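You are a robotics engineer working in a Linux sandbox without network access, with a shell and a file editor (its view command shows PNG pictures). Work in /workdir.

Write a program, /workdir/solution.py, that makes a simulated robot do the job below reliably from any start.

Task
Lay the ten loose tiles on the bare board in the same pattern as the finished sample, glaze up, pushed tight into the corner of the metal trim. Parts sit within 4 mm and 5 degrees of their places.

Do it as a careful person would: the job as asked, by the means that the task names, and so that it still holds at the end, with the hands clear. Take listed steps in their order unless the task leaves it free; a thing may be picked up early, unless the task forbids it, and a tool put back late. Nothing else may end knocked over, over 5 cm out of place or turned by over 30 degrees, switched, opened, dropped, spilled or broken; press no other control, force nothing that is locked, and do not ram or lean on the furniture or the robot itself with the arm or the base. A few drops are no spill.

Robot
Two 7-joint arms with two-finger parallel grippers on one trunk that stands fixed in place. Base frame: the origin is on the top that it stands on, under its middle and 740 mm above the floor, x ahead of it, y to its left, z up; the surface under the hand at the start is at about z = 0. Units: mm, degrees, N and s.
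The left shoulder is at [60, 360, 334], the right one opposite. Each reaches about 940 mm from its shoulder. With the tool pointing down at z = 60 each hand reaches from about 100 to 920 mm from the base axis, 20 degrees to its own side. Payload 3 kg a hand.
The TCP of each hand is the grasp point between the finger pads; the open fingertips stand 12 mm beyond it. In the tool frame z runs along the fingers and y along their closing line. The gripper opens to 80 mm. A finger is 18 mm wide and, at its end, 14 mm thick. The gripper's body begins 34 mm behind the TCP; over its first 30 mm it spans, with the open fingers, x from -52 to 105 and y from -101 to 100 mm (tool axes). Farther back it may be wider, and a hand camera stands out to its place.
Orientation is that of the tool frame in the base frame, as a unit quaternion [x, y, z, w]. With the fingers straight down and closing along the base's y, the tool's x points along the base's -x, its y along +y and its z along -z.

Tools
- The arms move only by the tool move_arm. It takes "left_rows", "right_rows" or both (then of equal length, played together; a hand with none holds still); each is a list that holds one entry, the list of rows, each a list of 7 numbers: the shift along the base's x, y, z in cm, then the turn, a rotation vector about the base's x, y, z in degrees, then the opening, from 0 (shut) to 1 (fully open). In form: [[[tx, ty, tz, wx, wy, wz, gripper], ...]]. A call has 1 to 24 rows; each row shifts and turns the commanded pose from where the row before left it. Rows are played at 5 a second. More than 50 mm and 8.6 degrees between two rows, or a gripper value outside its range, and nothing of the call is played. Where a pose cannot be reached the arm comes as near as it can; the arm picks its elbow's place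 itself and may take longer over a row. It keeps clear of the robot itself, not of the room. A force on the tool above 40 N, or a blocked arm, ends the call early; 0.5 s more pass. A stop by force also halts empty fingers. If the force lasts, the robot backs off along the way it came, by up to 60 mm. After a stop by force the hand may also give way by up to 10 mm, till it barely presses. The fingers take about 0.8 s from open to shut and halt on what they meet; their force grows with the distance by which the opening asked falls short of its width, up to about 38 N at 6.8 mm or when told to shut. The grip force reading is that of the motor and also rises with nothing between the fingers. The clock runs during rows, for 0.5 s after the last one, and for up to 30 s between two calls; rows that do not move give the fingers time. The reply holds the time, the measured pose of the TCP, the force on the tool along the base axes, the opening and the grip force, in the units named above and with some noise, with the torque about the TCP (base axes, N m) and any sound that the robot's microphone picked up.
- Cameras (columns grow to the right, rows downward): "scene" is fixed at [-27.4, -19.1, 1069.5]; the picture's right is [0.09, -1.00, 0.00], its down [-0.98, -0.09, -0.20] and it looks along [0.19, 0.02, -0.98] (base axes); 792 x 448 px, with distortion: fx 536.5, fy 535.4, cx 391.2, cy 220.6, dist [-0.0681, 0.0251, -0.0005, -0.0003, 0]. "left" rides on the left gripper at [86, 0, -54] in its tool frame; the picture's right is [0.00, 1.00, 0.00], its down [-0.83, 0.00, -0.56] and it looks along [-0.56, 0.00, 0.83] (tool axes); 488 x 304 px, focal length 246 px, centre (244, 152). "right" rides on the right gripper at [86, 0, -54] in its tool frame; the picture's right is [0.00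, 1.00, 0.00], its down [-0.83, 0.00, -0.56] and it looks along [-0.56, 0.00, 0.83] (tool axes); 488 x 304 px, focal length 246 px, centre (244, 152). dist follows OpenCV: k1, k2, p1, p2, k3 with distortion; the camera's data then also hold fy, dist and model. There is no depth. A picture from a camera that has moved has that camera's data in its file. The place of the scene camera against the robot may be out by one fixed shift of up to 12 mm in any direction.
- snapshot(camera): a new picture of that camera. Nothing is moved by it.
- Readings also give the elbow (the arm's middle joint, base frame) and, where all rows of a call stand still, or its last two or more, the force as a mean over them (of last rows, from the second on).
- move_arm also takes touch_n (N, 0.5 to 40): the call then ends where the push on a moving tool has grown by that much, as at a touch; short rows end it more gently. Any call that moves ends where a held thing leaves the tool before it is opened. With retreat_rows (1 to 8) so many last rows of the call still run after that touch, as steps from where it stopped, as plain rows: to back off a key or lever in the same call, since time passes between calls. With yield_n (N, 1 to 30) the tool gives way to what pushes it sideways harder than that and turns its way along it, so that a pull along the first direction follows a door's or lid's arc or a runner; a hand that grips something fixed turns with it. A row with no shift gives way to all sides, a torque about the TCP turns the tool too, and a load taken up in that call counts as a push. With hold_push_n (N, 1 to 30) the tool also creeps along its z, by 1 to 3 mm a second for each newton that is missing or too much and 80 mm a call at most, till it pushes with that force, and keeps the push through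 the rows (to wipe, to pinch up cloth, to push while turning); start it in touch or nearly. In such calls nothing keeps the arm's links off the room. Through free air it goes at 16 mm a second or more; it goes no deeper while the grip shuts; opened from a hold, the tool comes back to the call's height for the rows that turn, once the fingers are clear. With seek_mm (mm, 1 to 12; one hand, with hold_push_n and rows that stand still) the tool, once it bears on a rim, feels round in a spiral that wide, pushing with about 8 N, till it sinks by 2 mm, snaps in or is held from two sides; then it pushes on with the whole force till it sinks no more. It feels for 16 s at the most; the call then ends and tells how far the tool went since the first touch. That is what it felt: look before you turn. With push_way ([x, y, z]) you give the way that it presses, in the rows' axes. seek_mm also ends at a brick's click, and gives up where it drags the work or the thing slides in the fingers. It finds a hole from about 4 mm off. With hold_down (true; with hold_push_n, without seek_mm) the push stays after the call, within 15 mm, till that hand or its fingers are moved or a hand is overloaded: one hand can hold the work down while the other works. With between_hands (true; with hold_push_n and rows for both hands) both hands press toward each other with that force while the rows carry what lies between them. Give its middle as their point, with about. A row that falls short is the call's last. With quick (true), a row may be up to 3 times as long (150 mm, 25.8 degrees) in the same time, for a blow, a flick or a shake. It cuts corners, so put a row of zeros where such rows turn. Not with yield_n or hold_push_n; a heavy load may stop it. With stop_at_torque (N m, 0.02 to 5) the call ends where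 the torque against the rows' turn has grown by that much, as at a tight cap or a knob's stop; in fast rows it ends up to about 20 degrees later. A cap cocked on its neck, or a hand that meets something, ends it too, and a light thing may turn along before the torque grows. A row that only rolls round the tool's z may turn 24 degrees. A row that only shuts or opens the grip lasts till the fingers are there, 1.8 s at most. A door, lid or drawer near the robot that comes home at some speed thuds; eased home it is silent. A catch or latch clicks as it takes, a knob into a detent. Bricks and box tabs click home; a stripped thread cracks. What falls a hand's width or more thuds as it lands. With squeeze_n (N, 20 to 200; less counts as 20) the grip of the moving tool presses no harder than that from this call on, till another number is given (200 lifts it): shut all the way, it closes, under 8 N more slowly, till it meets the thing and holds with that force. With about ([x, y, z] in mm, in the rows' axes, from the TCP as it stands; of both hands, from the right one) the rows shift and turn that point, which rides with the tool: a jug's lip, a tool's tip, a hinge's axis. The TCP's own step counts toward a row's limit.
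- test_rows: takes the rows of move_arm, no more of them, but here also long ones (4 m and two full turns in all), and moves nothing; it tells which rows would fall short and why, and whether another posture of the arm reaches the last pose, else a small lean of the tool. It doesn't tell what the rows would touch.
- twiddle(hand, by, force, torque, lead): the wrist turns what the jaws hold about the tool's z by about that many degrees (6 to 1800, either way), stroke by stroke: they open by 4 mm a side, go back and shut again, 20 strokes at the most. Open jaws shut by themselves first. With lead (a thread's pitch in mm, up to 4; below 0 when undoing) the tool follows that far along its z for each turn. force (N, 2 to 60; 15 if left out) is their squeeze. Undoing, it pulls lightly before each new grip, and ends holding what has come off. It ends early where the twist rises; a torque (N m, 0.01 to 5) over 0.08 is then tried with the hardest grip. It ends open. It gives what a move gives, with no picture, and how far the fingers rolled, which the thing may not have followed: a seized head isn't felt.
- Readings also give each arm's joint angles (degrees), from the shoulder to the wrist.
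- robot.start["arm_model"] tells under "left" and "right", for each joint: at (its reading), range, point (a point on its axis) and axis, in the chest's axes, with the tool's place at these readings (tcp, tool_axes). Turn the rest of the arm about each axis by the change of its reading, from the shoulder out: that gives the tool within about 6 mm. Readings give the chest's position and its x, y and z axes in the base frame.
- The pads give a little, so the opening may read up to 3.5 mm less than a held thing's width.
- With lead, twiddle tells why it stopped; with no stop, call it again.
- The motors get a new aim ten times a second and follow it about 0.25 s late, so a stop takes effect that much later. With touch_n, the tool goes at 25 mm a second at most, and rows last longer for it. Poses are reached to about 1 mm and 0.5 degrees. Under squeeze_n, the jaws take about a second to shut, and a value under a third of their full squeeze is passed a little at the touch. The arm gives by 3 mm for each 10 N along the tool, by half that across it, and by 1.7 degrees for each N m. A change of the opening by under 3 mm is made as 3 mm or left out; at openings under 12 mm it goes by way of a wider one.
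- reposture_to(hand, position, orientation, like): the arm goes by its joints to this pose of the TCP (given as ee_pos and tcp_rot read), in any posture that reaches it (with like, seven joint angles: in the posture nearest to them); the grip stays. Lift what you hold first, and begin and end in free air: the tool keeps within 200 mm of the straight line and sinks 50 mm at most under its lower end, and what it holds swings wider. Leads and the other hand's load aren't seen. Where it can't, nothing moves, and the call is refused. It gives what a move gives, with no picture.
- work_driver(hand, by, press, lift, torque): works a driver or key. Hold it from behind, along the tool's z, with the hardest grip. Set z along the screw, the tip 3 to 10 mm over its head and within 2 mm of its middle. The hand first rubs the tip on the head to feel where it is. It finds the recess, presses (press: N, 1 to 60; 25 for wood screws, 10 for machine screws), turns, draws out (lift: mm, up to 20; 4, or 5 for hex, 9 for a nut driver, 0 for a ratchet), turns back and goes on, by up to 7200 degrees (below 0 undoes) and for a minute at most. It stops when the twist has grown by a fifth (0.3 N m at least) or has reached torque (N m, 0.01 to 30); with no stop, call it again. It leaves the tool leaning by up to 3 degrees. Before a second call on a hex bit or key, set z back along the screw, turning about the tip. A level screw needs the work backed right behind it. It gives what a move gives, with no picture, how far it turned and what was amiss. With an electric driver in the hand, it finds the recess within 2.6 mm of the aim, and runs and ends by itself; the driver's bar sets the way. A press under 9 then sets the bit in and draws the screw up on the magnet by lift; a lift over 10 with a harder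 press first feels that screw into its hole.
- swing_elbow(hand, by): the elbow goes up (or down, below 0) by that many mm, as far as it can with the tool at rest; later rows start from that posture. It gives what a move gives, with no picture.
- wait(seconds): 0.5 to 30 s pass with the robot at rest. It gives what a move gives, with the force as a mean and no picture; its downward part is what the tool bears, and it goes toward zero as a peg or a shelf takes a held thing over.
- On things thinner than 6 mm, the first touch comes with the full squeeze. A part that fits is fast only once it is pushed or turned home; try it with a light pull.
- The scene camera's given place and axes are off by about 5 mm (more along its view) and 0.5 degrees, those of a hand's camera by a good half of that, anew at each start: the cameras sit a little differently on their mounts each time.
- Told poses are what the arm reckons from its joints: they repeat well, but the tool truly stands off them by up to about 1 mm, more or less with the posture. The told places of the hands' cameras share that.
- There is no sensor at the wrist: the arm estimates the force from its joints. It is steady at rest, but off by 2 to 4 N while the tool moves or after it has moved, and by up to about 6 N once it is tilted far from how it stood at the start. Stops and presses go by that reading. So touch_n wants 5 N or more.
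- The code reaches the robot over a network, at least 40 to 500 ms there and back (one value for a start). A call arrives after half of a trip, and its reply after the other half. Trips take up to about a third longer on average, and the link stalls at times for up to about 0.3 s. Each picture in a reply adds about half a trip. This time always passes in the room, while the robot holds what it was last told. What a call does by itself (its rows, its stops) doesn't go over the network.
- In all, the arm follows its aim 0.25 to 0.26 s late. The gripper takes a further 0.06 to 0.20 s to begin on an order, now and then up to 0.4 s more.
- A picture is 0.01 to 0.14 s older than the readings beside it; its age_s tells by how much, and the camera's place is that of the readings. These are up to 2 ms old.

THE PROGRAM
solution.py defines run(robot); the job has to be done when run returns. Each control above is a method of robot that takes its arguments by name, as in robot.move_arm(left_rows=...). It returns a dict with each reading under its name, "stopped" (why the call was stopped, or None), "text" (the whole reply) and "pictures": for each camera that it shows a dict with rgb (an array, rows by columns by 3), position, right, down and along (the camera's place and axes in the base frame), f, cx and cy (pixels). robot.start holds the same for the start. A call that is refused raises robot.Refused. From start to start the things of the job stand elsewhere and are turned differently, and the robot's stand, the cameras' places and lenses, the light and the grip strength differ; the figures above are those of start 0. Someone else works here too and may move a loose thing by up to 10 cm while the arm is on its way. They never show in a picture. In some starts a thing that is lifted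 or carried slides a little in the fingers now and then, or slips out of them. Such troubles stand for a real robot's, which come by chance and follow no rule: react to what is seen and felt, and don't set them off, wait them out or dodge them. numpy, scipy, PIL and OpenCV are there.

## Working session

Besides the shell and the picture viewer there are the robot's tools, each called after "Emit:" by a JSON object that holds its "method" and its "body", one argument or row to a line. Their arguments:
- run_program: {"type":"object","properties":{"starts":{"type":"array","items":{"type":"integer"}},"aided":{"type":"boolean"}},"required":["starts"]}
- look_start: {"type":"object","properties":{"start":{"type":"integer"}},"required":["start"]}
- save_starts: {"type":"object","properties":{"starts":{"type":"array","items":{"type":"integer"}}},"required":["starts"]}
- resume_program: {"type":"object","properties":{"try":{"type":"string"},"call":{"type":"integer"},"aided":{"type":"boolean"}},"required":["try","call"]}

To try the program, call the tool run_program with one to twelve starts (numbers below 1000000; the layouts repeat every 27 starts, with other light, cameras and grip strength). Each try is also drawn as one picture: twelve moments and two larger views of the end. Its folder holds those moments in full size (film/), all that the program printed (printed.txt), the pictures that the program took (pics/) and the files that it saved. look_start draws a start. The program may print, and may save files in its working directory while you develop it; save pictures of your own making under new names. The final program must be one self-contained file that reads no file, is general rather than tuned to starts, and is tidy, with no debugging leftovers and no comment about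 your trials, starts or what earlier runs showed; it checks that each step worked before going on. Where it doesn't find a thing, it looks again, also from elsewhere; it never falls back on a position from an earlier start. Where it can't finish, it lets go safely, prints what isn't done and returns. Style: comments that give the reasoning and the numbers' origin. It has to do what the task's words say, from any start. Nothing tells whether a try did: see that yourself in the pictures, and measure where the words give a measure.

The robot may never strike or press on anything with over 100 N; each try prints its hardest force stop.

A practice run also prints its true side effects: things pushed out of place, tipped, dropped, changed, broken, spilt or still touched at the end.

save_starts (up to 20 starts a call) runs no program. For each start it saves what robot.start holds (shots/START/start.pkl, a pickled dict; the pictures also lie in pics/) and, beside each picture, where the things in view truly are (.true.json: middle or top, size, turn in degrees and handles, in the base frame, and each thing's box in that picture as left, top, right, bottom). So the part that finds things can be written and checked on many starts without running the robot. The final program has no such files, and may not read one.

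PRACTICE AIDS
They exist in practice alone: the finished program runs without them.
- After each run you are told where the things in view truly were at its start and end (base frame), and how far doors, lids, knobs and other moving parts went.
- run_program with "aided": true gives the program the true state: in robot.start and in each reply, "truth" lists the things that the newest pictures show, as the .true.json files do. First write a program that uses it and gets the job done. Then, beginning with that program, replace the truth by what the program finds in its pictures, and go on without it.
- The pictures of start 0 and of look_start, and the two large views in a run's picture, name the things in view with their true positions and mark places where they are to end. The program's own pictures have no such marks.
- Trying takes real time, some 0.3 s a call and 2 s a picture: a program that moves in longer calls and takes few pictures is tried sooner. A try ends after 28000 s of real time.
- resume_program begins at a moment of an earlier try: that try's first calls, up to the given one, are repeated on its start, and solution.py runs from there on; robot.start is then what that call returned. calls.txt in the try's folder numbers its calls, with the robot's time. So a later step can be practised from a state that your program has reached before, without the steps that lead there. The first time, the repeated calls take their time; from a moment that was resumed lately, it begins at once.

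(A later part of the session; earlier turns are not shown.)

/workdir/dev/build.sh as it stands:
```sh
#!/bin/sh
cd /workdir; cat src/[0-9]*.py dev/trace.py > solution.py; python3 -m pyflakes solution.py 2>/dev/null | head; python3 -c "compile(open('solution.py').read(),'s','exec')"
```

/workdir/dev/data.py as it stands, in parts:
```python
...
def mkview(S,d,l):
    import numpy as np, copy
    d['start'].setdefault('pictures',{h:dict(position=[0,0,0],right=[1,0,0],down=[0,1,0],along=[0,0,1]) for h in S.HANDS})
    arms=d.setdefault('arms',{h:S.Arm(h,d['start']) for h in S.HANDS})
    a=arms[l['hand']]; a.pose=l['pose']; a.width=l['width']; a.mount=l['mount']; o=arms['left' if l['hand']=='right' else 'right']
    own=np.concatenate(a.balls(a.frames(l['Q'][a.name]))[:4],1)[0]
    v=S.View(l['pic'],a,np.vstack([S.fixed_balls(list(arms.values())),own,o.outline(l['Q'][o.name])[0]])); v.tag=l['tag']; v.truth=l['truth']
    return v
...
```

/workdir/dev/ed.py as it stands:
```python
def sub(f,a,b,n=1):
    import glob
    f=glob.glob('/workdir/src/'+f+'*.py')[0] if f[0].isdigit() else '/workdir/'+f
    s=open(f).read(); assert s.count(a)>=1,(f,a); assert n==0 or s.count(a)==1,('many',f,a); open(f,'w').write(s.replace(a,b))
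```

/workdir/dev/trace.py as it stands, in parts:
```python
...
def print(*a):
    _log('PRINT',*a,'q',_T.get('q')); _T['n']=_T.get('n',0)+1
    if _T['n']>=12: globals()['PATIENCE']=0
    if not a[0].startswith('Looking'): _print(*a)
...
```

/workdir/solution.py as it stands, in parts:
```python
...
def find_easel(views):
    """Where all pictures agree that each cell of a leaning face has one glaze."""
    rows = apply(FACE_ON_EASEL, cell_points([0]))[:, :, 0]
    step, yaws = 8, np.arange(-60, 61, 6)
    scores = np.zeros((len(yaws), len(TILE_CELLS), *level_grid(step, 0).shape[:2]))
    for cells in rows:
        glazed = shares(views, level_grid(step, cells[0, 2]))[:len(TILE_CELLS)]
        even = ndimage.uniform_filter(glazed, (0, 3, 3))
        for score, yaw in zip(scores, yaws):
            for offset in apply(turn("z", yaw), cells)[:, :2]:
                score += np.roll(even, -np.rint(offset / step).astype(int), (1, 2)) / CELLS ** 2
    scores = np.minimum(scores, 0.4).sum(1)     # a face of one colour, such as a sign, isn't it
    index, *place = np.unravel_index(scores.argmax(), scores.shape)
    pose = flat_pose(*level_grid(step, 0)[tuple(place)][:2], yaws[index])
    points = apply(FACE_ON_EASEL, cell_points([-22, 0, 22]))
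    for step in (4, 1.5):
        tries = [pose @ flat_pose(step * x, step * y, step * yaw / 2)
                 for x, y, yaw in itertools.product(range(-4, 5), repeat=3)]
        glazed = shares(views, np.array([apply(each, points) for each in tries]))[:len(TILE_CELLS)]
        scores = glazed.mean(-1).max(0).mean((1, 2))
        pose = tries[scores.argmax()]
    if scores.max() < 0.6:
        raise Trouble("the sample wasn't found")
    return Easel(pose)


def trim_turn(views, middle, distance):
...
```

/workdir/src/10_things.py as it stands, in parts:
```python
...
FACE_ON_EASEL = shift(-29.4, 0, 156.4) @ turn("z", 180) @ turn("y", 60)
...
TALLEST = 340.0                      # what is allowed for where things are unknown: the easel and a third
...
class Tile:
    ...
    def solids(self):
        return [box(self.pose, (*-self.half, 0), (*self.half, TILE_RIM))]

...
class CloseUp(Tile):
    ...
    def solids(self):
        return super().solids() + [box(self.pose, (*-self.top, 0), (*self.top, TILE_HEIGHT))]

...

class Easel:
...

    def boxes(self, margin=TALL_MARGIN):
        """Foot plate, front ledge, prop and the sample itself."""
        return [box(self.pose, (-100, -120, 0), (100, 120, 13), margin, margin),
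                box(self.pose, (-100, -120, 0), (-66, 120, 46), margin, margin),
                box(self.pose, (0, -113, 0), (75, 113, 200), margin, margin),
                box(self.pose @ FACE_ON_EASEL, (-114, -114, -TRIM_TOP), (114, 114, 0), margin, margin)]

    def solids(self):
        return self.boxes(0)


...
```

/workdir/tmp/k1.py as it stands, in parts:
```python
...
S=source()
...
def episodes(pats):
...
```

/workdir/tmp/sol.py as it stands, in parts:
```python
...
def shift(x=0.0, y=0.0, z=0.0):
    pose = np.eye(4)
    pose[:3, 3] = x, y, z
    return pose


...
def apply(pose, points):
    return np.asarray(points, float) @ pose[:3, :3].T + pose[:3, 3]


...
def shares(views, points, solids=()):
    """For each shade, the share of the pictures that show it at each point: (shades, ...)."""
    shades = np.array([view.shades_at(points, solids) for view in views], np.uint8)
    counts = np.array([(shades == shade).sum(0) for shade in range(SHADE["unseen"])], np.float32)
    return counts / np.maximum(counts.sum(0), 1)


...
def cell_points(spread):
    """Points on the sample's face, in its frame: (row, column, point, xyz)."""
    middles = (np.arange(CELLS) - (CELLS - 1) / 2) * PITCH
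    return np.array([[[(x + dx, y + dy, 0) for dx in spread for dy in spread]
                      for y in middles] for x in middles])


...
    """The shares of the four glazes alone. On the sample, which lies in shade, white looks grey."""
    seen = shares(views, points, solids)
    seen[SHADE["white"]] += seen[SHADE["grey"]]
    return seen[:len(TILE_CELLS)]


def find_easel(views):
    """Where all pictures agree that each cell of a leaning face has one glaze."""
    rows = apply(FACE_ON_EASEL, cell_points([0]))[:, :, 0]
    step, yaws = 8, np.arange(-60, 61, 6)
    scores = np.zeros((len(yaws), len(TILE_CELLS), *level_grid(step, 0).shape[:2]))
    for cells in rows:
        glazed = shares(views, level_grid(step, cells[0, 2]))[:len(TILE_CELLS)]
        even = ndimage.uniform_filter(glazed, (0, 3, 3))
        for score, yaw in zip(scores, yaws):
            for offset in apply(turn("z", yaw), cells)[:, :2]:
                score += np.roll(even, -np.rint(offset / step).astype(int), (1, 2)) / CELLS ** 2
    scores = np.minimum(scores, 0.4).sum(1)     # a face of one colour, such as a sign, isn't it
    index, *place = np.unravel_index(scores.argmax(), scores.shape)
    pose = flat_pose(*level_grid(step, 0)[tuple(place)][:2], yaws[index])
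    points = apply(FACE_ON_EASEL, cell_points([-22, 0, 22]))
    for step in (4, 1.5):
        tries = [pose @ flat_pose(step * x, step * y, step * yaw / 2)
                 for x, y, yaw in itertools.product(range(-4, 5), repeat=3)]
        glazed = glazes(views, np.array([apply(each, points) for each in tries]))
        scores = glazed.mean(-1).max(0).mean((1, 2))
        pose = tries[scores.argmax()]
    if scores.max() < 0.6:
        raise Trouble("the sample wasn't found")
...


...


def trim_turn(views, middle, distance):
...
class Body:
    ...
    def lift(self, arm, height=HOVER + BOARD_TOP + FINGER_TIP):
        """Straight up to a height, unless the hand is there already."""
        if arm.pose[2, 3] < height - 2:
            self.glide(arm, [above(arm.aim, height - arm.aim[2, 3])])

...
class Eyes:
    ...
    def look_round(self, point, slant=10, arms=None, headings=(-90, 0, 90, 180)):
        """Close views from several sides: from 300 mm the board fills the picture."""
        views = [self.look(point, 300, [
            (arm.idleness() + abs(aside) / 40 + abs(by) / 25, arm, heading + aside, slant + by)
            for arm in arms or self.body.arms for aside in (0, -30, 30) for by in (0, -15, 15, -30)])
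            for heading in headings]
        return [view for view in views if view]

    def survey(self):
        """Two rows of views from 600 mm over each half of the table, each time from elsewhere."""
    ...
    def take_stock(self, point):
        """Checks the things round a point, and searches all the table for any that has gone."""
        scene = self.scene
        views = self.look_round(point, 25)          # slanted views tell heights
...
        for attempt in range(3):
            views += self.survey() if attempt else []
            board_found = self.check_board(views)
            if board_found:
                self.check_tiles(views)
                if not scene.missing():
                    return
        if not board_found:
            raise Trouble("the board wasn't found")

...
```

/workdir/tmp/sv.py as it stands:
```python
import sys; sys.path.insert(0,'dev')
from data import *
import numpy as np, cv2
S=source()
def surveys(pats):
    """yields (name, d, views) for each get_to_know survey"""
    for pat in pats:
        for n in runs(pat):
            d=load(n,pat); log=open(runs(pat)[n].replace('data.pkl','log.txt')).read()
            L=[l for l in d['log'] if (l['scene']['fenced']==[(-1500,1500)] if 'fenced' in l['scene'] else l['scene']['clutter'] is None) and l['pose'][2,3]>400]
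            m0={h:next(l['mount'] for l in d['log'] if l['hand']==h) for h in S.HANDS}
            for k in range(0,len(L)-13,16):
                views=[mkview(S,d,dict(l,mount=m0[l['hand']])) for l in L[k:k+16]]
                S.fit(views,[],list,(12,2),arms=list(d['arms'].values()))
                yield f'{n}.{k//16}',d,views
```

```bash
cd /workdir && grep -n "stance.way" src/30_plan.py | head -3; grep -n "at, 9" src/70_job.py; python3 - <<'EOF'
import sys; sys.path.insert(0,'dev')
from ed import sub
sub('10','''class Easel:
    def __init__(self, pose):
        self.pose = pose
''','''class Easel:
    def __init__(self, pose, shades=None):
        self.pose, self.shades = pose, shades   # the shade of each of the sample's cells
''')
sub('45','''def glazes(views, points):
    """The shares of the four glazes alone. On the sample, which lies in shade, white looks grey."""
    seen = shares(views, points)
''','''def glazes(views, points, solids=()):
    """The shares of the four glazes alone. On the sample, which lies in shade, white looks grey."""
    seen = shares(views, points, solids)
''')
sub('45','''    return Easel(pose)

''','''    return Easel(pose, glazed[:, scores.argmax()].mean(-1).argmax(0))


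def easel_has_moved(views, easel):
    """Whether much of the sample's face should be in the pictures, yet shows other shades."""
    points = apply(easel.pose @ FACE_ON_EASEL, cell_points([-14, 14]))
    shown = shares(views, points, easel.solids()).sum(0).mean()
    right = np.choose(easel.shades, glazes(views, points, easel.solids()).mean(-1)).mean()
    return shown > 0.3 and right < 0.6 * shown

''')
sub('58','''        views = self.look_round(point, 25)          # slanted views tell heights
''','''        views = self.look_round(point, 25)          # slanted views tell heights
        if views and easel_has_moved(views, scene.easel):
            self.body.lift(views[-1].arm, TALLEST + 80)
            scene.easel = find_easel(views + self.survey())
''')
EOF
cat > tmp/k7.py <<'EOF'
import sys; sys.path.insert(0,'tmp')
from k1 import *
import sv
E={}
def ratio(views,easel):
    points = S.apply(easel.pose @ S.FACE_ON_EASEL, S.cell_points([-14, 14]))
    shown = S.shares(views, points, easel.solids()).sum(0).mean()
    right = np.choose(easel.shades, S.glazes(views, points, easel.solids()).mean(-1)).mean()
    return right/shown if shown>.3 else np.nan
for name,d,views in sv.surveys(['019']):
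    if name.endswith('.0'): E[name[:3]]=S.find_easel(views)
A=[];B=[]
for name,d,L in episodes(['019']):
    views=[mkview(S,d,l) for l in L[:4]]; e=E[name.split('.')[1]]
    A.append(ratio(views,e)); B+=[ratio(views,S.Easel(S.shift(*m)@e.pose,e.shades)) for m in ((50,0),(-50,0),(0,50))]
print(np.sort(A)); print(np.nanpercentile(B,[10,50,75,90]))
EOF
python3 tmp/k7.py
```

```text
195:        between = stance.way
199:                stance.way = way
58:        body.lower(arm, at, 9)              # a tile that has slid in the fingers lands early
[0.9  0.91 0.92 0.92 0.95 0.96 0.96 0.97 0.98 0.98 1.   1.   1.   1.   1.    nan  nan  nan  nan  nan  nan  nan  nan  nan  nan  nan  nan  nan  nan  nan  nan  nan  nan  nan  nan  nan  nan]
[0.17 0.24 0.3  0.41]
```

```bash
cd /workdir && sh dev/build.sh
```

```text
(no output)
```

Emit:
{"method": "run_program", "body": {
  "starts": [162,190,191,192,193,194,195,196,197,198,199,200],
  "aided": true
}}

```text
start 162: the program ran to its end; ended at 1239 s after 724 calls; force stops 3, the hardest at 57 N; side effects: none; picture: runs/020_start162/film.png
truly, at the start (base frame, mm): bare backer board middle [283.0, -122.0, 12.0], turned -90.0 degrees; yellow square tile middle [309.0, -283.0, 6.0], turned 7.0 degrees; white oblong tile middle [250.0, 44.0, 6.0], turned -178.0 degrees; white oblong tile middle [253.0, -416.0, 6.0], turned -25.0 degrees; blue square tile middle [515.0, 73.0, 6.0], turned 127.0 degrees; blue square tile middle [361.0, -430.0, 6.0], turned -9.0 degrees; green oblong tile middle [343.0, 307.0, 6.0], turned -42.0 degrees; green oblong tile middle [193.0, -310.0, 6.0], turned 16.0 degrees; yellow square tile middle [329.0, 113.0, 6.0], turned 87.0 degrees; white oblong tile middle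 [498.0, -375.0, 6.0], turned -128.0 degrees; tile sample middle [522.0, -115.0, 127.0], turned -90.0 degrees
truly, at the end (base frame, mm): bare backer board middle [283.0, -122.0, 12.0], turned -90.0 degrees; yellow square tile middle [363.0, -42.0, 19.0], turned 90.0 degrees; white oblong tile middle [286.0, -42.0, 19.0], turned -180.0 degrees; white oblong tile middle [337.0, -93.0, 19.0], turned 0.0 degrees; blue square tile middle [363.0, -196.0, 19.0], turned -180.0 degrees; blue square tile middle [363.0, -144.0, 19.0], turned 0.0 degrees; green oblong tile middle [312.0, -170.0, 19.0], turned 90.0 degrees; green oblong tile middle [209.0, -68.0, 19.0], turned -90.0 degrees; green oblong tile middle [260.0, -119.0, 19.0], turned 90.0 degrees; yellow square tile middle [209.0, -145.0, 19.0], turned -180.0 degrees; white oblong tile middle [235.0, -196.0, 19.0], turned 0.0 degrees
All tiles lie tight in the sample's pattern.

start 190: the program ran to its end; ended at 1361 s after 722 calls; force stops 1, the hardest at 74 N; side effects: none; picture: runs/020_start190/film.png
truly, at the start (base frame, mm): bare backer board middle [250.0, 291.0, 12.0], turned 177.0 degrees; yellow square tile middle [420.0, 189.0, 6.0], turned 40.0 degrees; white oblong tile middle [293.0, 491.0, 6.0], turned -18.0 degrees; white oblong tile middle [104.0, -36.0, 6.0], turned -71.0 degrees; blue square tile middle [427.0, 286.0, 6.0], turned -28.0 degrees; blue square tile middle [328.0, 26.0, 6.0], turned 98.0 degrees; green oblong tile middle [492.0, 607.0, 6.0], turned -10.0 degrees; green oblong tile middle [98.0, 98.0, 6.0], turned 5.0 degrees; yellow square tile middle [438.0, 450.0, 6.0], turned -124.0 degrees; white oblong tile middle [472.0, -39.0, 6.0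], turned -149.0 degrees; tile sample middle [578.0, 248.0, 127.0], turned -89.0 degrees
truly, at the end (base frame, mm): bare backer board middle [255.0, 288.0, 12.0], turned 178.0 degrees; yellow square tile middle [332.0, 206.0, 19.0], turned -92.0 degrees; white oblong tile middle [281.0, 233.0, 19.0], turned -92.0 degrees; white oblong tile middle [182.0, 339.0, 19.0], turned -92.0 degrees; blue square tile middle [178.0, 211.0, 19.0], turned 88.0 degrees; blue square tile middle [230.0, 209.0, 19.0], turned -2.0 degrees; green oblong tile middle [206.0, 261.0, 19.0], turned -2.0 degrees; green oblong tile middle [258.0, 311.0, 19.0], turned -2.0 degrees; green oblong tile middle [311.0, 360.0, 19.0], turned 178.0 degrees; yellow square tile middle [234.0, 363.0, 19.0], turned 178.0 degrees; white oblong tile middle [334.0, 283.0, 19.0], turned -92.0 degrees
All tiles lie tight in the sample's pattern.

start 191: the program ran to its end; ended at 868 s after 435 calls; force stops 0; side effects: none; picture: runs/020_start191/film.png
truly, at the start (base frame, mm): bare backer board middle [229.0, -47.0, 12.0], turned 165.0 degrees; yellow square tile middle [440.0, -410.0, 6.0], turned 142.0 degrees; white oblong tile middle [324.0, 172.0, 6.0], turned 170.0 degrees; white oblong tile middle [464.0, -268.0, 6.0], turned 91.0 degrees; blue square tile middle [474.0, 335.0, 6.0], turned 96.0 degrees; blue square tile middle [342.0, -253.0, 6.0], turned -81.0 degrees; green oblong tile middle [371.0, 382.0, 6.0], turned -108.0 degrees; green oblong tile middle [167.0, -270.0, 6.0], turned 79.0 degrees; green oblong tile middle [202.0, 238.0, 6.0], turned 2.0 degrees; yellow square tile middle [496.0, 172.0, 6.0], turned 173.0 degrees; white oblong tile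 middle [310.0, -423.0, 6.0], turned -126.0 degrees; tile sample middle [527.0, -17.0, 127.0], turned -90.0 degrees
truly, at the end (base frame, mm): bare backer board middle [232.0, -48.0, 12.0], turned 165.0 degrees; yellow square tile middle [229.0, 30.0, 19.0], turned -15.0 degrees; white oblong tile middle [245.0, -108.0, 19.0], turned 75.0 degrees; white oblong tile middle [308.0, -71.0, 19.0], turned 75.0 degrees; blue square tile middle [140.0, -106.0, 19.0], turned -105.0 degrees; blue square tile middle [189.0, -119.0, 19.0], turned 75.0 degrees; green oblong tile middle [178.0, -63.0, 19.0], turned 165.0 degrees; green oblong tile middle [303.0, 10.0, 19.0], turned 165.0 degrees; green oblong tile middle [240.0, -27.0, 19.0], turned -15.0 degrees; yellow square tile middle [288.0, -146.0, 19.0], turned 165.0 degrees; white oblong tile middle [173.0, 18.0, 19.0], turned -105.0 degrees
All tiles lie tight in the sample's pattern.

start 192: the program ran to its end; ended at 1136 s after 607 calls; force stops 0; side effects: none; picture: runs/020_start192/film.png
truly, at the start (base frame, mm): bare backer board middle [287.0, -133.0, 12.0], turned -99.0 degrees; yellow square tile middle [418.0, -336.0, 6.0], turned 85.0 degrees; white oblong tile middle [359.0, 189.0, 6.0], turned 56.0 degrees; white oblong tile middle [310.0, -428.0, 6.0], turned 8.0 degrees; blue square tile middle [343.0, 52.0, 6.0], turned 41.0 degrees; blue square tile middle [498.0, -474.0, 6.0], turned 41.0 degrees; green oblong tile middle [236.0, 326.0, 6.0], turned 153.0 degrees; green oblong tile middle [205.0, -332.0, 6.0], turned -152.0 degrees; green oblong tile middle [213.0, 173.0, 6.0], turned -24.0 degrees; yellow square tile middle [472.0, 185.0, 6.0], turned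 57.0 degrees; white oblong tile middle [246.0, -564.0, 6.0], turned -32.0 degrees; tile sample middle [581.0, -38.0, 127.0], turned -101.0 degrees
truly, at the end (base frame, mm): bare backer board middle [287.0, -133.0, 12.0], turned -99.0 degrees; yellow square tile middle [210.0, -144.0, 19.0], turned -9.0 degrees; white oblong tile middle [302.0, -55.0, 19.0], turned -9.0 degrees; white oblong tile middle [345.0, -113.0, 19.0], turned -9.0 degrees; blue square tile middle [362.0, -168.0, 19.0], turned 171.0 degrees; blue square tile middle [354.0, -218.0, 19.0], turned 81.0 degrees; green oblong tile middle [265.0, -126.0, 19.0], turned -99.0 degrees; green oblong tile middle [222.0, -68.0, 19.0], turned -99.0 degrees; green oblong tile middle [308.0, -185.0, 19.0], turned -99.0 degrees; yellow square tile middle [378.0, -67.0, 19.0], turned 171.0 degrees; white oblong tile middle [227.0, -199.0, 19.0], turned -9.0 degrees
All tiles lie tight in the sample's pattern.

start 193: the program ran to its end; ended at 738 s after 436 calls; force stops 0; side effects: none; picture: runs/020_start193/film.png
truly, at the start (base frame, mm): bare backer board middle [335.0, -154.0, 12.0], turned -180.0 degrees; yellow square tile middle [512.0, -342.0, 6.0], turned -24.0 degrees; white oblong tile middle [314.0, 293.0, 6.0], turned -131.0 degrees; white oblong tile middle [229.0, -422.0, 6.0], turned -5.0 degrees; blue square tile middle [169.0, 28.0, 6.0], turned 94.0 degrees; blue square tile middle [417.0, -400.0, 6.0], turned 146.0 degrees; green oblong tile middle [197.0, 280.0, 6.0], turned -108.0 degrees; green oblong tile middle [305.0, -321.0, 6.0], turned -4.0 degrees; green oblong tile middle [474.0, 77.0, 6.0], turned 36.0 degrees; yellow square tile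 middle [274.0, 95.0, 6.0], turned -15.0 degrees; white oblong tile middle [313.0, -513.0, 6.0], turned 26.0 degrees; tile sample middle [617.0, -114.0, 127.0], turned -91.0 degrees
truly, at the end (base frame, mm): bare backer board middle [335.0, -154.0, 12.0], turned -180.0 degrees; yellow square tile middle [312.0, -80.0, 19.0], turned 90.0 degrees; white oblong tile middle [415.0, -157.0, 19.0], turned -90.0 degrees; white oblong tile middle [261.0, -106.0, 19.0], turned 90.0 degrees; blue square tile middle [313.0, -234.0, 19.0], turned 90.0 degrees; blue square tile middle [262.0, -234.0, 19.0], turned -180.0 degrees; green oblong tile middle [389.0, -80.0, 19.0], turned 0.0 degrees; green oblong tile middle [287.0, -183.0, 19.0], turned 0.0 degrees; green oblong tile middle [338.0, -131.0, 19.0], turned 0.0 degrees; yellow square tile middle [415.0, -234.0, 19.0], turned -90.0 degrees; white oblong tile middle [364.0, -208.0, 19.0], turned 90.0 degrees
All tiles lie tight in the sample's pattern.

start 194: the program ran to its end; ended at 1311 s after 726 calls; force stops 2, the hardest at 40 N; side effects: none; picture: runs/020_start194/film.png
truly, at the start (base frame, mm): bare backer board middle [283.0, 378.0, 12.0], turned -90.0 degrees; white oblong tile middle [315.0, 561.0, 6.0], turned 105.0 degrees; white oblong tile middle [495.0, 159.0, 6.0], turned -160.0 degrees; blue square tile middle [203.0, 623.0, 6.0], turned 13.0 degrees; blue square tile middle [463.0, 49.0, 6.0], turned 113.0 degrees; green oblong tile middle [409.0, 794.0, 6.0], turned 174.0 degrees; green oblong tile middle [371.0, 667.0, 6.0], turned 172.0 degrees; yellow square tile middle [496.0, 630.0, 6.0], turned 71.0 degrees; white oblong tile middle [327.0, 168.0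, 6.0], turned 32.0 degrees; tile sample middle [555.0, 383.0, 127.0], turned -96.0 degrees; red wing handle middle [370.0, -180.0, 13.0], turned -82.0 degrees
truly, at the end (base frame, mm): bare backer board middle [287.0, 280.0, 12.0], turned -91.0 degrees; yellow square tile middle [212.0, 257.0, 19.0], turned 179.0 degrees; white oblong tile middle [237.0, 206.0, 19.0], turned -1.0 degrees; white oblong tile middle [290.0, 359.0, 19.0], turned -1.0 degrees; green oblong tile middle [212.0, 334.0, 19.0], turned 89.0 degrees; green oblong tile middle [314.0, 230.0, 19.0], turned 89.0 degrees; green oblong tile middle [264.0, 282.0, 19.0], turned 89.0 degrees; white oblong tile middle [341.0, 307.0, 19.0], turned -1.0 degrees
Not done: all tiles are laid, but they weren't seen to lie tight.
Not done: the board isn't back where it lay.

start 195: the program ran to its end; ended at 974 s after 568 calls; force stops 1, the hardest at 40 N; side effects: none; picture: runs/020_start195/film.png
truly, at the start (base frame, mm): bare backer board middle [205.0, -23.0, 12.0], turned 179.0 degrees; yellow square tile middle [397.0, -353.0, 6.0], turned 157.0 degrees; white oblong tile middle [333.0, 395.0, 6.0], turned -165.0 degrees; white oblong tile middle [295.0, -342.0, 6.0], turned 1.0 degrees; blue square tile middle [393.0, 57.0, 6.0], turned 15.0 degrees; blue square tile middle [383.0, -242.0, 6.0], turned -98.0 degrees; green oblong tile middle [477.0, 244.0, 6.0], turned -91.0 degrees; green oblong tile middle [252.0, -221.0, 6.0], turned -161.0 degrees; green oblong tile middle [150.0, 233.0, 6.0], turned 134.0 degrees; yellow square tile middle [304.0, 231.0, 6.0], turned -36.0 degrees; white oblong tile middle [341.0, -467.0, 6.0], turned 57.0 degrees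; tile sample middle [609.0, -62.0, 127.0], turned -87.0 degrees
truly, at the end (base frame, mm): bare backer board middle [206.0, -21.0, 12.0], turned 179.0 degrees; yellow square tile middle [185.0, 54.0, 19.0], turned 179.0 degrees; white oblong tile middle [133.0, 30.0, 19.0], turned 89.0 degrees; white oblong tile middle [233.0, -76.0, 19.0], turned -91.0 degrees; blue square tile middle [131.0, -99.0, 19.0], turned -91.0 degrees; blue square tile middle [182.0, -100.0, 19.0], turned -1.0 degrees; green oblong tile middle [210.0, 2.0, 19.0], turned 179.0 degrees; green oblong tile middle [157.0, -48.0, 19.0], turned -1.0 degrees; green oblong tile middle [262.0, 52.0, 19.0], turned 179.0 degrees; yellow square tile middle [284.0, -103.0, 19.0], turned -1.0 degrees; white oblong tile middle [286.0, -26.0, 19.0], turned -91.0 degrees
All tiles lie tight in the sample's pattern.

start 196: the program ran to its end; ended at 948 s after 467 calls; force stops 0; side effects: none; picture: runs/020_start196/film.png
truly, at the start (base frame, mm): bare backer board middle [329.0, -13.0, 12.0], turned 0.0 degrees; yellow square tile middle [421.0, -228.0, 6.0], turned 87.0 degrees; white oblong tile middle [357.0, 226.0, 6.0], turned -89.0 degrees; white oblong tile middle [297.0, -216.0, 6.0], turned -34.0 degrees; blue square tile middle [211.0, 279.0, 6.0], turned 101.0 degrees; blue square tile middle [347.0, -332.0, 6.0], turned 28.0 degrees; green oblong tile middle [348.0, 381.0, 6.0], turned -122.0 degrees; green oblong tile middle [82.0, -118.0, 6.0], turned 30.0 degrees; green oblong tile middle [93.0, 133.0, 6.0], turned 67.0 degrees; yellow square tile middle [480.0, 199.0, 6.0], turned 78.0 degrees; white oblong tile middle [229.0, -456.0, 6.0],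 turned 55.0 degrees; tile sample middle [608.0, -93.0, 127.0], turned -98.0 degrees
truly, at the end (base frame, mm): bare backer board middle [326.0, -12.0, 12.0], turned 0.0 degrees; yellow square tile middle [246.0, 67.0, 19.0], turned -90.0 degrees; white oblong tile middle [298.0, 42.0, 19.0], turned -90.0 degrees; white oblong tile middle [246.0, -10.0, 19.0], turned 90.0 degrees; blue square tile middle [400.0, 67.0, 19.0], turned 90.0 degrees; blue square tile middle [349.0, 67.0, 19.0], turned -180.0 degrees; green oblong tile middle [323.0, -35.0, 19.0], turned 0.0 degrees; green oblong tile middle [272.0, -87.0, 19.0], turned -180.0 degrees; green oblong tile middle [374.0, 16.0, 19.0], turned -180.0 degrees; yellow square tile middle [349.0, -87.0, 19.0], turned -90.0 degrees; white oblong tile middle [400.0, -61.0, 19.0], turned 90.0 degrees
All tiles lie tight in the sample's pattern.

start 197: the program ran to its end; ended at 954 s after 563 calls; force stops 0; side effects: none; picture: runs/020_start197/film.png
truly, at the start (base frame, mm): bare backer board middle [236.0, -29.0, 12.0], turned -85.0 degrees; yellow square tile middle [287.0, -237.0, 6.0], turned -21.0 degrees; white oblong tile middle [126.0, 222.0, 6.0], turned 50.0 degrees; white oblong tile middle [141.0, -232.0, 6.0], turned -166.0 degrees; blue square tile middle [299.0, 169.0, 6.0], turned 27.0 degrees; blue square tile middle [453.0, -345.0, 6.0], turned 139.0 degrees; green oblong tile middle [290.0, 442.0, 6.0], turned -137.0 degrees; green oblong tile middle [469.0, -245.0, 6.0], turned 174.0 degrees; green oblong tile middle [476.0, 247.0, 6.0], turned 51.0 degrees; yellow square tile middle [224.0, 267.0, 6.0], turned -97.0 degrees; white oblong tile middle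 [286.0, -455.0, 6.0], turned -30.0 degrees; tile sample middle [516.0, -12.0, 127.0], turned -91.0 degrees
truly, at the end (base frame, mm): bare backer board middle [240.0, -35.0, 12.0], turned -85.0 degrees; yellow square tile middle [169.0, -67.0, 19.0], turned 6.0 degrees; white oblong tile middle [199.0, -115.0, 19.0], turned -174.0 degrees; white oblong tile middle [236.0, 44.0, 19.0], turned -175.0 degrees; blue square tile middle [322.0, -51.0, 19.0], turned 5.0 degrees; blue square tile middle [327.0, -102.0, 19.0], turned 95.0 degrees; green oblong tile middle [161.0, 10.0, 19.0], turned 96.0 degrees; green oblong tile middle [217.0, -35.0, 19.0], turned 96.0 degrees; green oblong tile middle [273.0, -82.0, 19.0], turned -85.0 degrees; yellow square tile middle [312.0, 50.0, 19.0], turned 95.0 degrees; white oblong tile middle [292.0, -3.0, 19.0], turned 5.0 degrees
All tiles lie tight in the sample's pattern.

start 198: the program ran to its end; ended at 604 s after 397 calls; force stops 0; side effects: none; picture: runs/020_start198/film.png
truly, at the start (base frame, mm): bare backer board middle [318.0, -71.0, 12.0], turned -176.0 degrees; yellow square tile middle [474.0, -328.0, 6.0], turned -30.0 degrees; white oblong tile middle [295.0, 112.0, 6.0], turned -170.0 degrees; white oblong tile middle [170.0, -456.0, 6.0], turned -107.0 degrees; blue square tile middle [450.0, 115.0, 6.0], turned 75.0 degrees; blue square tile middle [392.0, -267.0, 6.0], turned -170.0 degrees; green oblong tile middle [369.0, 301.0, 6.0], turned 157.0 degrees; green oblong tile middle [256.0, -294.0, 6.0], turned -165.0 degrees; green oblong tile middle [206.0, 244.0, 6.0], turned -24.0 degrees; yellow square tile middle [357.0, 188.0, 6.0], turned 1.0 degrees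; white oblong tile middle [397.0, -506.0, 6.0], turned -116.0 degrees; tile sample middle [574.0, -96.0, 127.0], turned -87.0 degrees
truly, at the end (base frame, mm): bare backer board middle [318.0, -72.0, 12.0], turned -176.0 degrees; yellow square tile middle [290.0, 1.0, 19.0], turned 4.0 degrees; white oblong tile middle [398.0, -69.0, 19.0], turned -86.0 degrees; white oblong tile middle [240.0, -28.0, 19.0], turned 94.0 degrees; blue square tile middle [250.0, -156.0, 19.0], turned -176.0 degrees; blue square tile middle [301.0, -153.0, 19.0], turned 94.0 degrees; green oblong tile middle [319.0, -49.0, 19.0], turned -176.0 degrees; green oblong tile middle [272.0, -103.0, 19.0], turned -176.0 degrees; green oblong tile middle [367.0, 6.0, 19.0], turned 4.0 degrees; yellow square tile middle [403.0, -146.0, 19.0], turned 4.0 degrees; white oblong tile middle [350.0, -123.0, 19.0], turned -86.0 degrees
All tiles lie tight in the sample's pattern.

start 199: the program ran to its end; ended at 1086 s after 635 calls; force stops 1, the hardest at 40 N; side effects: none; picture: runs/020_start199/film.png
truly, at the start (base frame, mm): bare backer board middle [294.0, 377.0, 12.0], turned -86.0 degrees; yellow square tile middle [323.0, -57.0, 6.0], turned -127.0 degrees; white oblong tile middle [300.0, 751.0, 6.0], turned 77.0 degrees; white oblong tile middle [231.0, 88.0, 6.0], turned -52.0 degrees; blue square tile middle [306.0, 560.0, 6.0], turned 23.0 degrees; green oblong tile middle [146.0, 744.0, 6.0], turned -128.0 degrees; green oblong tile middle [257.0, 204.0, 6.0], turned 2.0 degrees; green oblong tile middle [169.0, 592.0, 6.0], turned 12.0 degrees; yellow square tile middle [475.0, 668.0, 6.0], turned -24.0 degrees; white oblong tile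 middle [449.0, 174.0, 6.0], turned 42.0 degrees; tile sample middle [563.0, 430.0, 127.0], turned -100.0 degrees; red wing handle middle [370.0, -180.0, 13.0], turned -82.0 degrees; valve actuator middle [270.0, -205.0, 28.0], turned -90.0 degrees
truly, at the end (base frame, mm): bare backer board middle [298.0, 374.0, 12.0], turned -87.0 degrees; yellow square tile middle [373.0, 457.0, 19.0], turned 3.0 degrees; white oblong tile middle [254.0, 296.0, 19.0], turned 4.0 degrees; white oblong tile middle [350.0, 404.0, 19.0], turned 3.0 degrees; blue square tile middle [382.0, 303.0, 19.0], turned 3.0 degrees; blue square tile middle [379.0, 354.0, 19.0], turned 93.0 degrees; green oblong tile middle [275.0, 374.0, 19.0], turned 94.0 degrees; green oblong tile middle [330.0, 326.0, 19.0], turned 93.0 degrees; green oblong tile middle [221.0, 421.0, 19.0], turned -86.0 degrees; yellow square tile middle [226.0, 345.0, 19.0], turned -176.0 degrees; white oblong tile middle [296.0, 452.0, 19.0], turned -177.0 degrees
All tiles lie tight in the sample's pattern.

start 200: the program ran to its end; ended at 960 s after 501 calls; force stops 0; side effects: none; picture: runs/020_start200/film.png
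truly, at the start (base frame, mm): bare backer board middle [246.0, -24.0, 12.0], turned -91.0 degrees; white oblong tile middle [262.0, 183.0, 6.0], turned -17.0 degrees; white oblong tile middle [287.0, -286.0, 6.0], turned -2.0 degrees; blue square tile middle [462.0, 196.0, 6.0], turned 100.0 degrees; blue square tile middle [436.0, -248.0, 6.0], turned -36.0 degrees; green oblong tile middle [283.0, 432.0, 6.0], turned 48.0 degrees; green oblong tile middle [301.0, -188.0, 6.0], turned -1.0 degrees; green oblong tile middle [374.0, 268.0, 6.0], turned -86.0 degrees; yellow square tile middle [474.0, 347.0, 6.0], turned 5.0 degrees; white oblong tile middle [411.0, -132.0, 6.0], turned -93.0 degrees; tile sample middle [610.0, 6.0, 127.0], turned -82.0 degrees
truly, at the end (base frame, mm): bare backer board middle [248.0, -24.0, 12.0], turned -90.0 degrees; yellow square tile middle [328.0, 55.0, 19.0], turned -90.0 degrees; white oblong tile middle [251.0, 56.0, 19.0], turned 0.0 degrees; white oblong tile middle [302.0, 4.0, 19.0], turned 0.0 degrees; blue square tile middle [327.0, -98.0, 19.0], turned 0.0 degrees; blue square tile middle [327.0, -47.0, 19.0], turned 0.0 degrees; green oblong tile middle [174.0, 30.0, 19.0], turned -90.0 degrees; green oblong tile middle [276.0, -74.0, 19.0], turned 90.0 degrees; green oblong tile middle [225.0, -21.0, 19.0], turned -90.0 degrees; yellow square tile middle [174.0, -46.0, 19.0], turned 180.0 degrees; white oblong tile middle [199.0, -98.0, 19.0], turned 180.0 degrees
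All tiles lie tight in the sample's pattern.
```

```bash
cd /workdir && cat > dev/lg.sh <<'EOF'
#!/bin/sh
# summary of logs of a run: lg.sh RUN [width] [start]
for d in /workdir/runs/$1_start${3}*; do echo "== ${d##*start}"; grep -E "PRINT|working_spot|drag|aside|refused|\||real " $d/log.txt | grep -vE "PRINT All|again: stopped|working_spot \[ ?-?0\. +-?0\.\]|aside None|slipped out" | sed -E 's/ [0-9]+s\]/]/; s/PRINT Looking again://; s/the force on the tool //; s/\(the readings.*//; s/; the commanded.*//; s/stops so far: [0-9]+, the hardest at [0-9]+ N//; s/changed by as much as was asked/touch/; s/ (oblong|square) tile//; s/  +/ /g' | cut -c1-${2:-120}; done
EOF
sh dev/lg.sh 020 110
```

```text
== 162
[125] no clear way to carry the white. q [0.87]
[136] no clear way to carry the white. q [0.9]
[155] reposture_to | stopped (right hand): passed its limit at 40 N 
[158] move_arm | stopped in row 2 (right hand): passed its limit at 40 N 
[355] drag blue [514.2 72.3 0. 37.3 0. ] ('l[528.6 118.4 72.9 -97.7 15. ]c2.9', array([520.2, 116.9, 0. , 37.3
[362] move_arm | stopped in row 15 (left hand): touch
[416] drag white [ 394.9 -238. 17.5 13.9 35.8] ('l[ 407.3 -288.5 86.2 13.9 0. ]c0.1', array([ 405.7, -281.7, 0
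[422] move_arm | stopped in row 11 (left hand): touch
[533] reposture_to | stopped (right hand): passed its limit at 57 N 
[724] real 1222 cpu 201
== 190
[58] working_spot [-160. -80.] (327s)
[58] aside blue l[328. 25.9 12.9 8.1 0. ]c0.0 -> l[ 340. -120. 12.9 0. 0. ]c0.0 grip -0 cost 1.4 
[71] aside yellow l[ 409.7 180.3 14.8 -139.9 15. ]c0.6 -> l[ 533.3 -120. 14.8 0. 15. ]c0.1 grip 13 cost 2.3 
[87] aside blue r[414.7 291.8 14.8 -28.1 15. ]c0.8 -> r[580. 46.7 14.8 90. 15. ]c0.2 grip -13 cost 3.3 
[247] move_arm | stopped in row 11 (left hand): touch
[509] reposture_to | stopped (left hand): passed its limit at 74 N 
[572] refused left [-150.5 15.7 77.3 -170.4 -115.2 159.3 127.2] [-158.8 31.4 73.5 -171.3 -122.9 155.1 84.6]
[574] reposture_to | stopped (left hand): the held thing left the tool
[588] drag white [233.4 149.6 17.8 35.2 7.8] ('r[206. 187.2 88.7 35.2 0. ]c0.0', array([207.4, 186.4, 12.7, 35
[591] move_arm | stopped in row 9 (right hand): touch
[614] move_arm | stopped in row 7 (right hand): touch
[641] the right hand fell short. q [0.93]
[685] the right hand fell short. q [0.97]
[686] the right hand fell short. q [0.97]
[701] the right hand fell short. q [0.83]
[702] the right hand fell short. q [0.83]
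[722] real 1634 cpu 402
== 191
[57] working_spot [ 0. -24.] (18s)
[435] real 779 cpu 71
== 192
[300] move_arm | stopped in row 2 (left hand): touch
[305] move_arm | stopped in row 2 (left hand): touch
[307] move_arm | stopped in row 3 (left hand): touch
[372] move_arm | stopped in row 2 (left hand): touch
[397] refused left [-44.4 56.2 -37.5 -89.7 24.1 138.4 66.9] [ -35.2 47.6 -42.3 -105.2 27.3 127.1 126.1]
[398] refused left [-44.4 56.2 -37.5 -89.7 24.1 138.4 66.9] [ -35.2 47.6 -42.2 -105.3 27.3 127.3 126. ]
[399] refused left [-44.4 56.2 -37.5 -89.7 24.1 138.4 66.9] [ -35.2 47.6 -42.2 -105.3 27.3 127.3 126. ]
[400] refused left [-44.4 56.2 -37.5 -89.7 24.1 138.4 66.9] [ -35.2 47.6 -42.2 -105.3 27.3 127.3 126. ]
[401] refused left [-44.4 56.2 -37.5 -89.7 24.1 138.4 66.9] [ -35.2 47.6 -42.2 -105.3 27.3 127.3 126. ]
[401] no clear way for the left arm. q [0.98]
[405] move_arm | stopped in row 7 (left hand): touch
[426] refused left [-38.7 58.4 -42.5 -89.9 30.4 136.4 65.2] [ -41.9 43.8 -35.7 -106.2 20.5 128.8 132.6]
[427] refused left [-38.7 58.4 -42.5 -89.9 30.4 136.4 65.2] [ -41.9 43.8 -35.7 -106.2 20.5 128.8 132.6]
[428] refused left [-38.7 58.4 -42.5 -89.9 30.4 136.4 65.2] [ -41.9 43.8 -35.7 -106.2 20.5 128.8 132.6]
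[429] refused left [-38.7 58.4 -42.5 -89.9 30.4 136.4 65.2] [ -41.9 43.8 -35.7 -106.2 20.5 128.8 132.6]
[430] refused left [-38.7 58.4 -42.5 -89.9 30.4 136.4 65.2] [ -41.9 43.8 -35.7 -106.2 20.5 128.8 132.6]
[430] no clear way for the left arm. q [0.98]
[461] move_arm | stopped in row 2 (left hand): touch
[539] aside white r[ 231.3 -553.4 14.8 -32.2 15. ]c1.5 -> r[ 441.3 -300. 14.8 0. 15. ]c0.0 grip -19 cost 3.1 (
[607] real 943 cpu 80
== 193
[116] move_arm | stopped in row 11 (right hand): touch
[306] drag green [196.9 279.7 0. 71.9 0. ] ('r[260.9 262.9 72.9 116.9 15. ]c2.5', array([263.5, 257.9, 0. , 71
[317] move_arm | stopped in row 16 (right hand): touch
[322] the right hand fell short. q [0.77]
[436] real 676 cpu 61
== 194
[58] working_spot [ 0. 200.] (128s)
[58] aside green r[ 136.6 52.7 12.9 -131.7 0. ]c0.9 -> r[340. -60. 12.9 0. 0. ]c0.0 grip -0 cost 1.6 
[76] aside white r[327. 167.4 12.9 32.5 0. ]c0.0 -> r[580. 60. 12.9 0. 0. ]c0.0 grip -0 cost 1.8 
[101] move_arm | stopped in row 3 (left hand): passed its limit at 40 N 
[110] working_spot [ 0. 160.] (50s)
[117] move_arm | stopped in row 10 (left hand): touch
[133] move_arm | stopped in row 9 (left hand): touch
[161] move_arm | stopped in row 21 (left hand): passed its limit at 40 N 
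[174] working_spot [ 0. 80.] (6s)
[182] the right hand fell short. q [1.0]
[183] the right hand fell short. q [1.0]
[278] reposture_to | stopped (right hand): the held thing left the tool
[287] drag white [367.2 202.6 19.7 155.5 6.8] ('r[323.6 186.9 90.6 155.5 0. ]c0.0', array([325. , 186.8, 12.7,
[290] move_arm | stopped in row 13 (right hand): touch
[403] the blue isn't where it should be. q [0.56]
[597] no clear way to carry the yellow. q [1.0]
[675] move_arm | stopped in row 9 (left hand): touch
[706] the right hand fell short. q [0.94]
[721] the right hand fell short. q [0.89]
[722] the right hand fell short. q [0.89]
[726] PRINT Not done: all tiles are laid, but they weren't seen to lie tight. q [0.89]
[726] PRINT Not done: the board isn't back where it lay. q [0.89]
[726] real 1463 cpu 284
== 195
[57] working_spot [ 0. -120.] (51s)
[57] aside blue l[393.2 56.3 12.9 14.6 0. ]c0.0 -> l[580. 180. 12.9 0. 0. ]c0.0 grip -0 cost 1.9 
[97] move_arm | stopped in row 12 (left hand): passed its limit at 40 N 
[129] move_arm | stopped in row 10 (right hand): touch
[337] reposture_to | stopped (left hand): the held thing left the tool
[444] move_arm | stopped in row 11 (right hand): touch
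[513] the right hand fell short. q [0.84]
[514] the right hand fell short. q [0.84]
[529] the right hand fell short. q [0.94]
[530] the right hand fell short. q [0.94]
[550] the left hand fell short. q [0.88]
[551] the left hand fell short. q [0.88]
[568] real 966 cpu 115
== 196
[57] working_spot [ 0. -24.] (3s)
[307] drag green [ 81.5 -118. 0. 29.9 0. ] ('l[ 104. -157. 71. 119.9 0. ]c2.0', array([ 104. , -157. , 0. , 29
[315] move_arm | stopped in row 14 (left hand): touch
[395] refused left [-77.1 41.9 4.8 -97.3 -3. 135.8 -38.8] [-62.5 55.3 -16. -85.8 -3.8 145.6 -73.9]
[396] refused left [-77.1 41.9 4.8 -97.3 -3. 135.8 -38.8] [-62.1 55.2 -16.5 -85.8 -3.4 145.6 -74. ]
[397] refused left [-77.1 41.9 4.8 -97.3 -3. 135.8 -38.8] [-62.1 55.2 -16.5 -85.8 -3.4 145.6 -74. ]
[398] refused left [-77.1 41.9 4.8 -97.3 -3. 135.8 -38.8] [-62.1 55.2 -16.5 -85.8 -3.4 145.6 -74. ]
[399] refused left [-77.1 41.9 4.8 -97.3 -3. 135.8 -38.8] [-62.1 55.2 -16.5 -85.8 -3.4 145.6 -74. ]
[399] no clear way for the left arm. q [0.96]
[450] the left hand fell short. q [0.88]
[467] real 760 cpu 50
== 197
[57] working_spot [-24. 50.] (63s)
[57] aside white l[ 161.1 -226.4 14.8 -166.2 15. ]c0.3 -> l[361.3 300. 14.8 180. 15. ]c0.1 grip -21 cost 7.4 (
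[133] the white isn't where it should be. q [0.0]
[149] no clear way to carry the white. q [0.87]
[315] move_arm | head pan, tilt: [-10.9, 67.7] stopped in row 11 (left hand): touch
[430] no clear way for the left arm. q [0.83]
[438] no clear way for the left arm. q [0.91]
[446] no clear way for the left arm. q [0.9]
[464] no clear way to carry the white. q [0.85]
[529] the left hand fell short. q [0.83]
[530] the left hand fell short. q [0.83]
[545] the left hand fell short. q [0.86]
[546] the left hand fell short. q [0.86]
[563] real 1032 cpu 154
== 198
[236] move_arm | stopped in row 11 (left hand): touch
[397] real 534 cpu 41
== 199
[59] refused left [ 70.5 -13.6 -15.8 -159.9 -28.1 103.6 -15.7] [ 107.3 22.8 -73. -165.8 10.8 109.7 66.4]
[61] refused left [ 70.4 -13.6 -15.7 -159.9 -28.1 103.7 -15.8] [ 107.3 22.8 -73. -165.8 10.8 109.7 66.4]
[63] refused left [ 70.4 -13.6 -15.7 -159.9 -28.1 103.7 -15.8] [ 107.3 22.8 -73. -165.8 10.8 109.7 66.4]
[65] refused left [ 70.4 -13.6 -15.7 -159.9 -28.1 103.7 -15.8] [ 107.3 22.8 -73. -165.8 10.8 109.7 66.4]
[67] refused left [ 70.4 -13.6 -15.7 -159.9 -28.1 103.7 -15.8] [ 107.3 22.8 -73. -165.8 10.8 109.7 66.4]
[67] working_spot [ -0. 200.] (178s)
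[67] aside green r[257.2 203.2 12.9 1.9 0. ]c0.0 -> r[460. -60. 12.9 0. 0. ]c0.0 grip -0 cost 2.2 
[75] the green isn't where it should be. q [0.17]
[87] aside white r[449.9 174.4 12.9 41.4 0. ]c0.0 -> r[520. 180. 12.9 90. 0. ]c0.0 grip -0 cost 0.5 
[99] aside white r[231.2 88.5 12.9 128. 0. ]c0.0 -> r[460. -60. 12.9 0. 0. ]c0.0 grip -0 cost 1.8 
[112] aside green r[315.5 162.7 12.9 1.2 0. ]c0.0 -> r[580. 60. 12.9 0. 0. ]c0.0 grip -0 cost 1.9 
[148] move_arm | stopped in row 11 (left hand): passed its limit at 40 N 
[182] the right hand fell short. q [1.0]
[183] the right hand fell short. q [1.0]
[193] working_spot [ 0. 50.] (4s)
[199] the right hand fell short. q [1.0]
[200] the right hand fell short. q [1.0]
[220] move_arm | stopped in row 11 (right hand): touch
[348] move_arm | stopped in row 11 (left hand): touch
[635] real 1322 cpu 252
== 200
[57] working_spot [-50. 0.] (17s)
[57] aside white r[ 409.5 -152.4 12.9 87. 0. ]c0.0 -> r[ 560. -240. 12.9 0. 0. ]c0.0 grip -20 cost 5.6 
[65] the white isn't where it should be. q [0.0]
[94] reposture_to | stopped (right hand): the held thing left the tool
[103] drag yellow [ 437.2 -305.3 6.1 43.7 12.5] ('r[ 435.2 -332.4 76.8 178.7 0. ]c0.2', array([ 436.7, -330.3,
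[106] move_arm | stopped in row 10 (right hand): touch
[128] move_arm | stopped in row 9 (right hand): touch
[196] move_arm | stopped in row 8 (left hand): touch
[259] move_arm | stopped in row 10 (left hand): touch
[286] move_arm | stopped in row 2 (left hand): the held thing left the tool
[470] the left hand fell short. q [0.95]
[471] the left hand fell short. q [0.95]
[501] real 880 cpu 78
```

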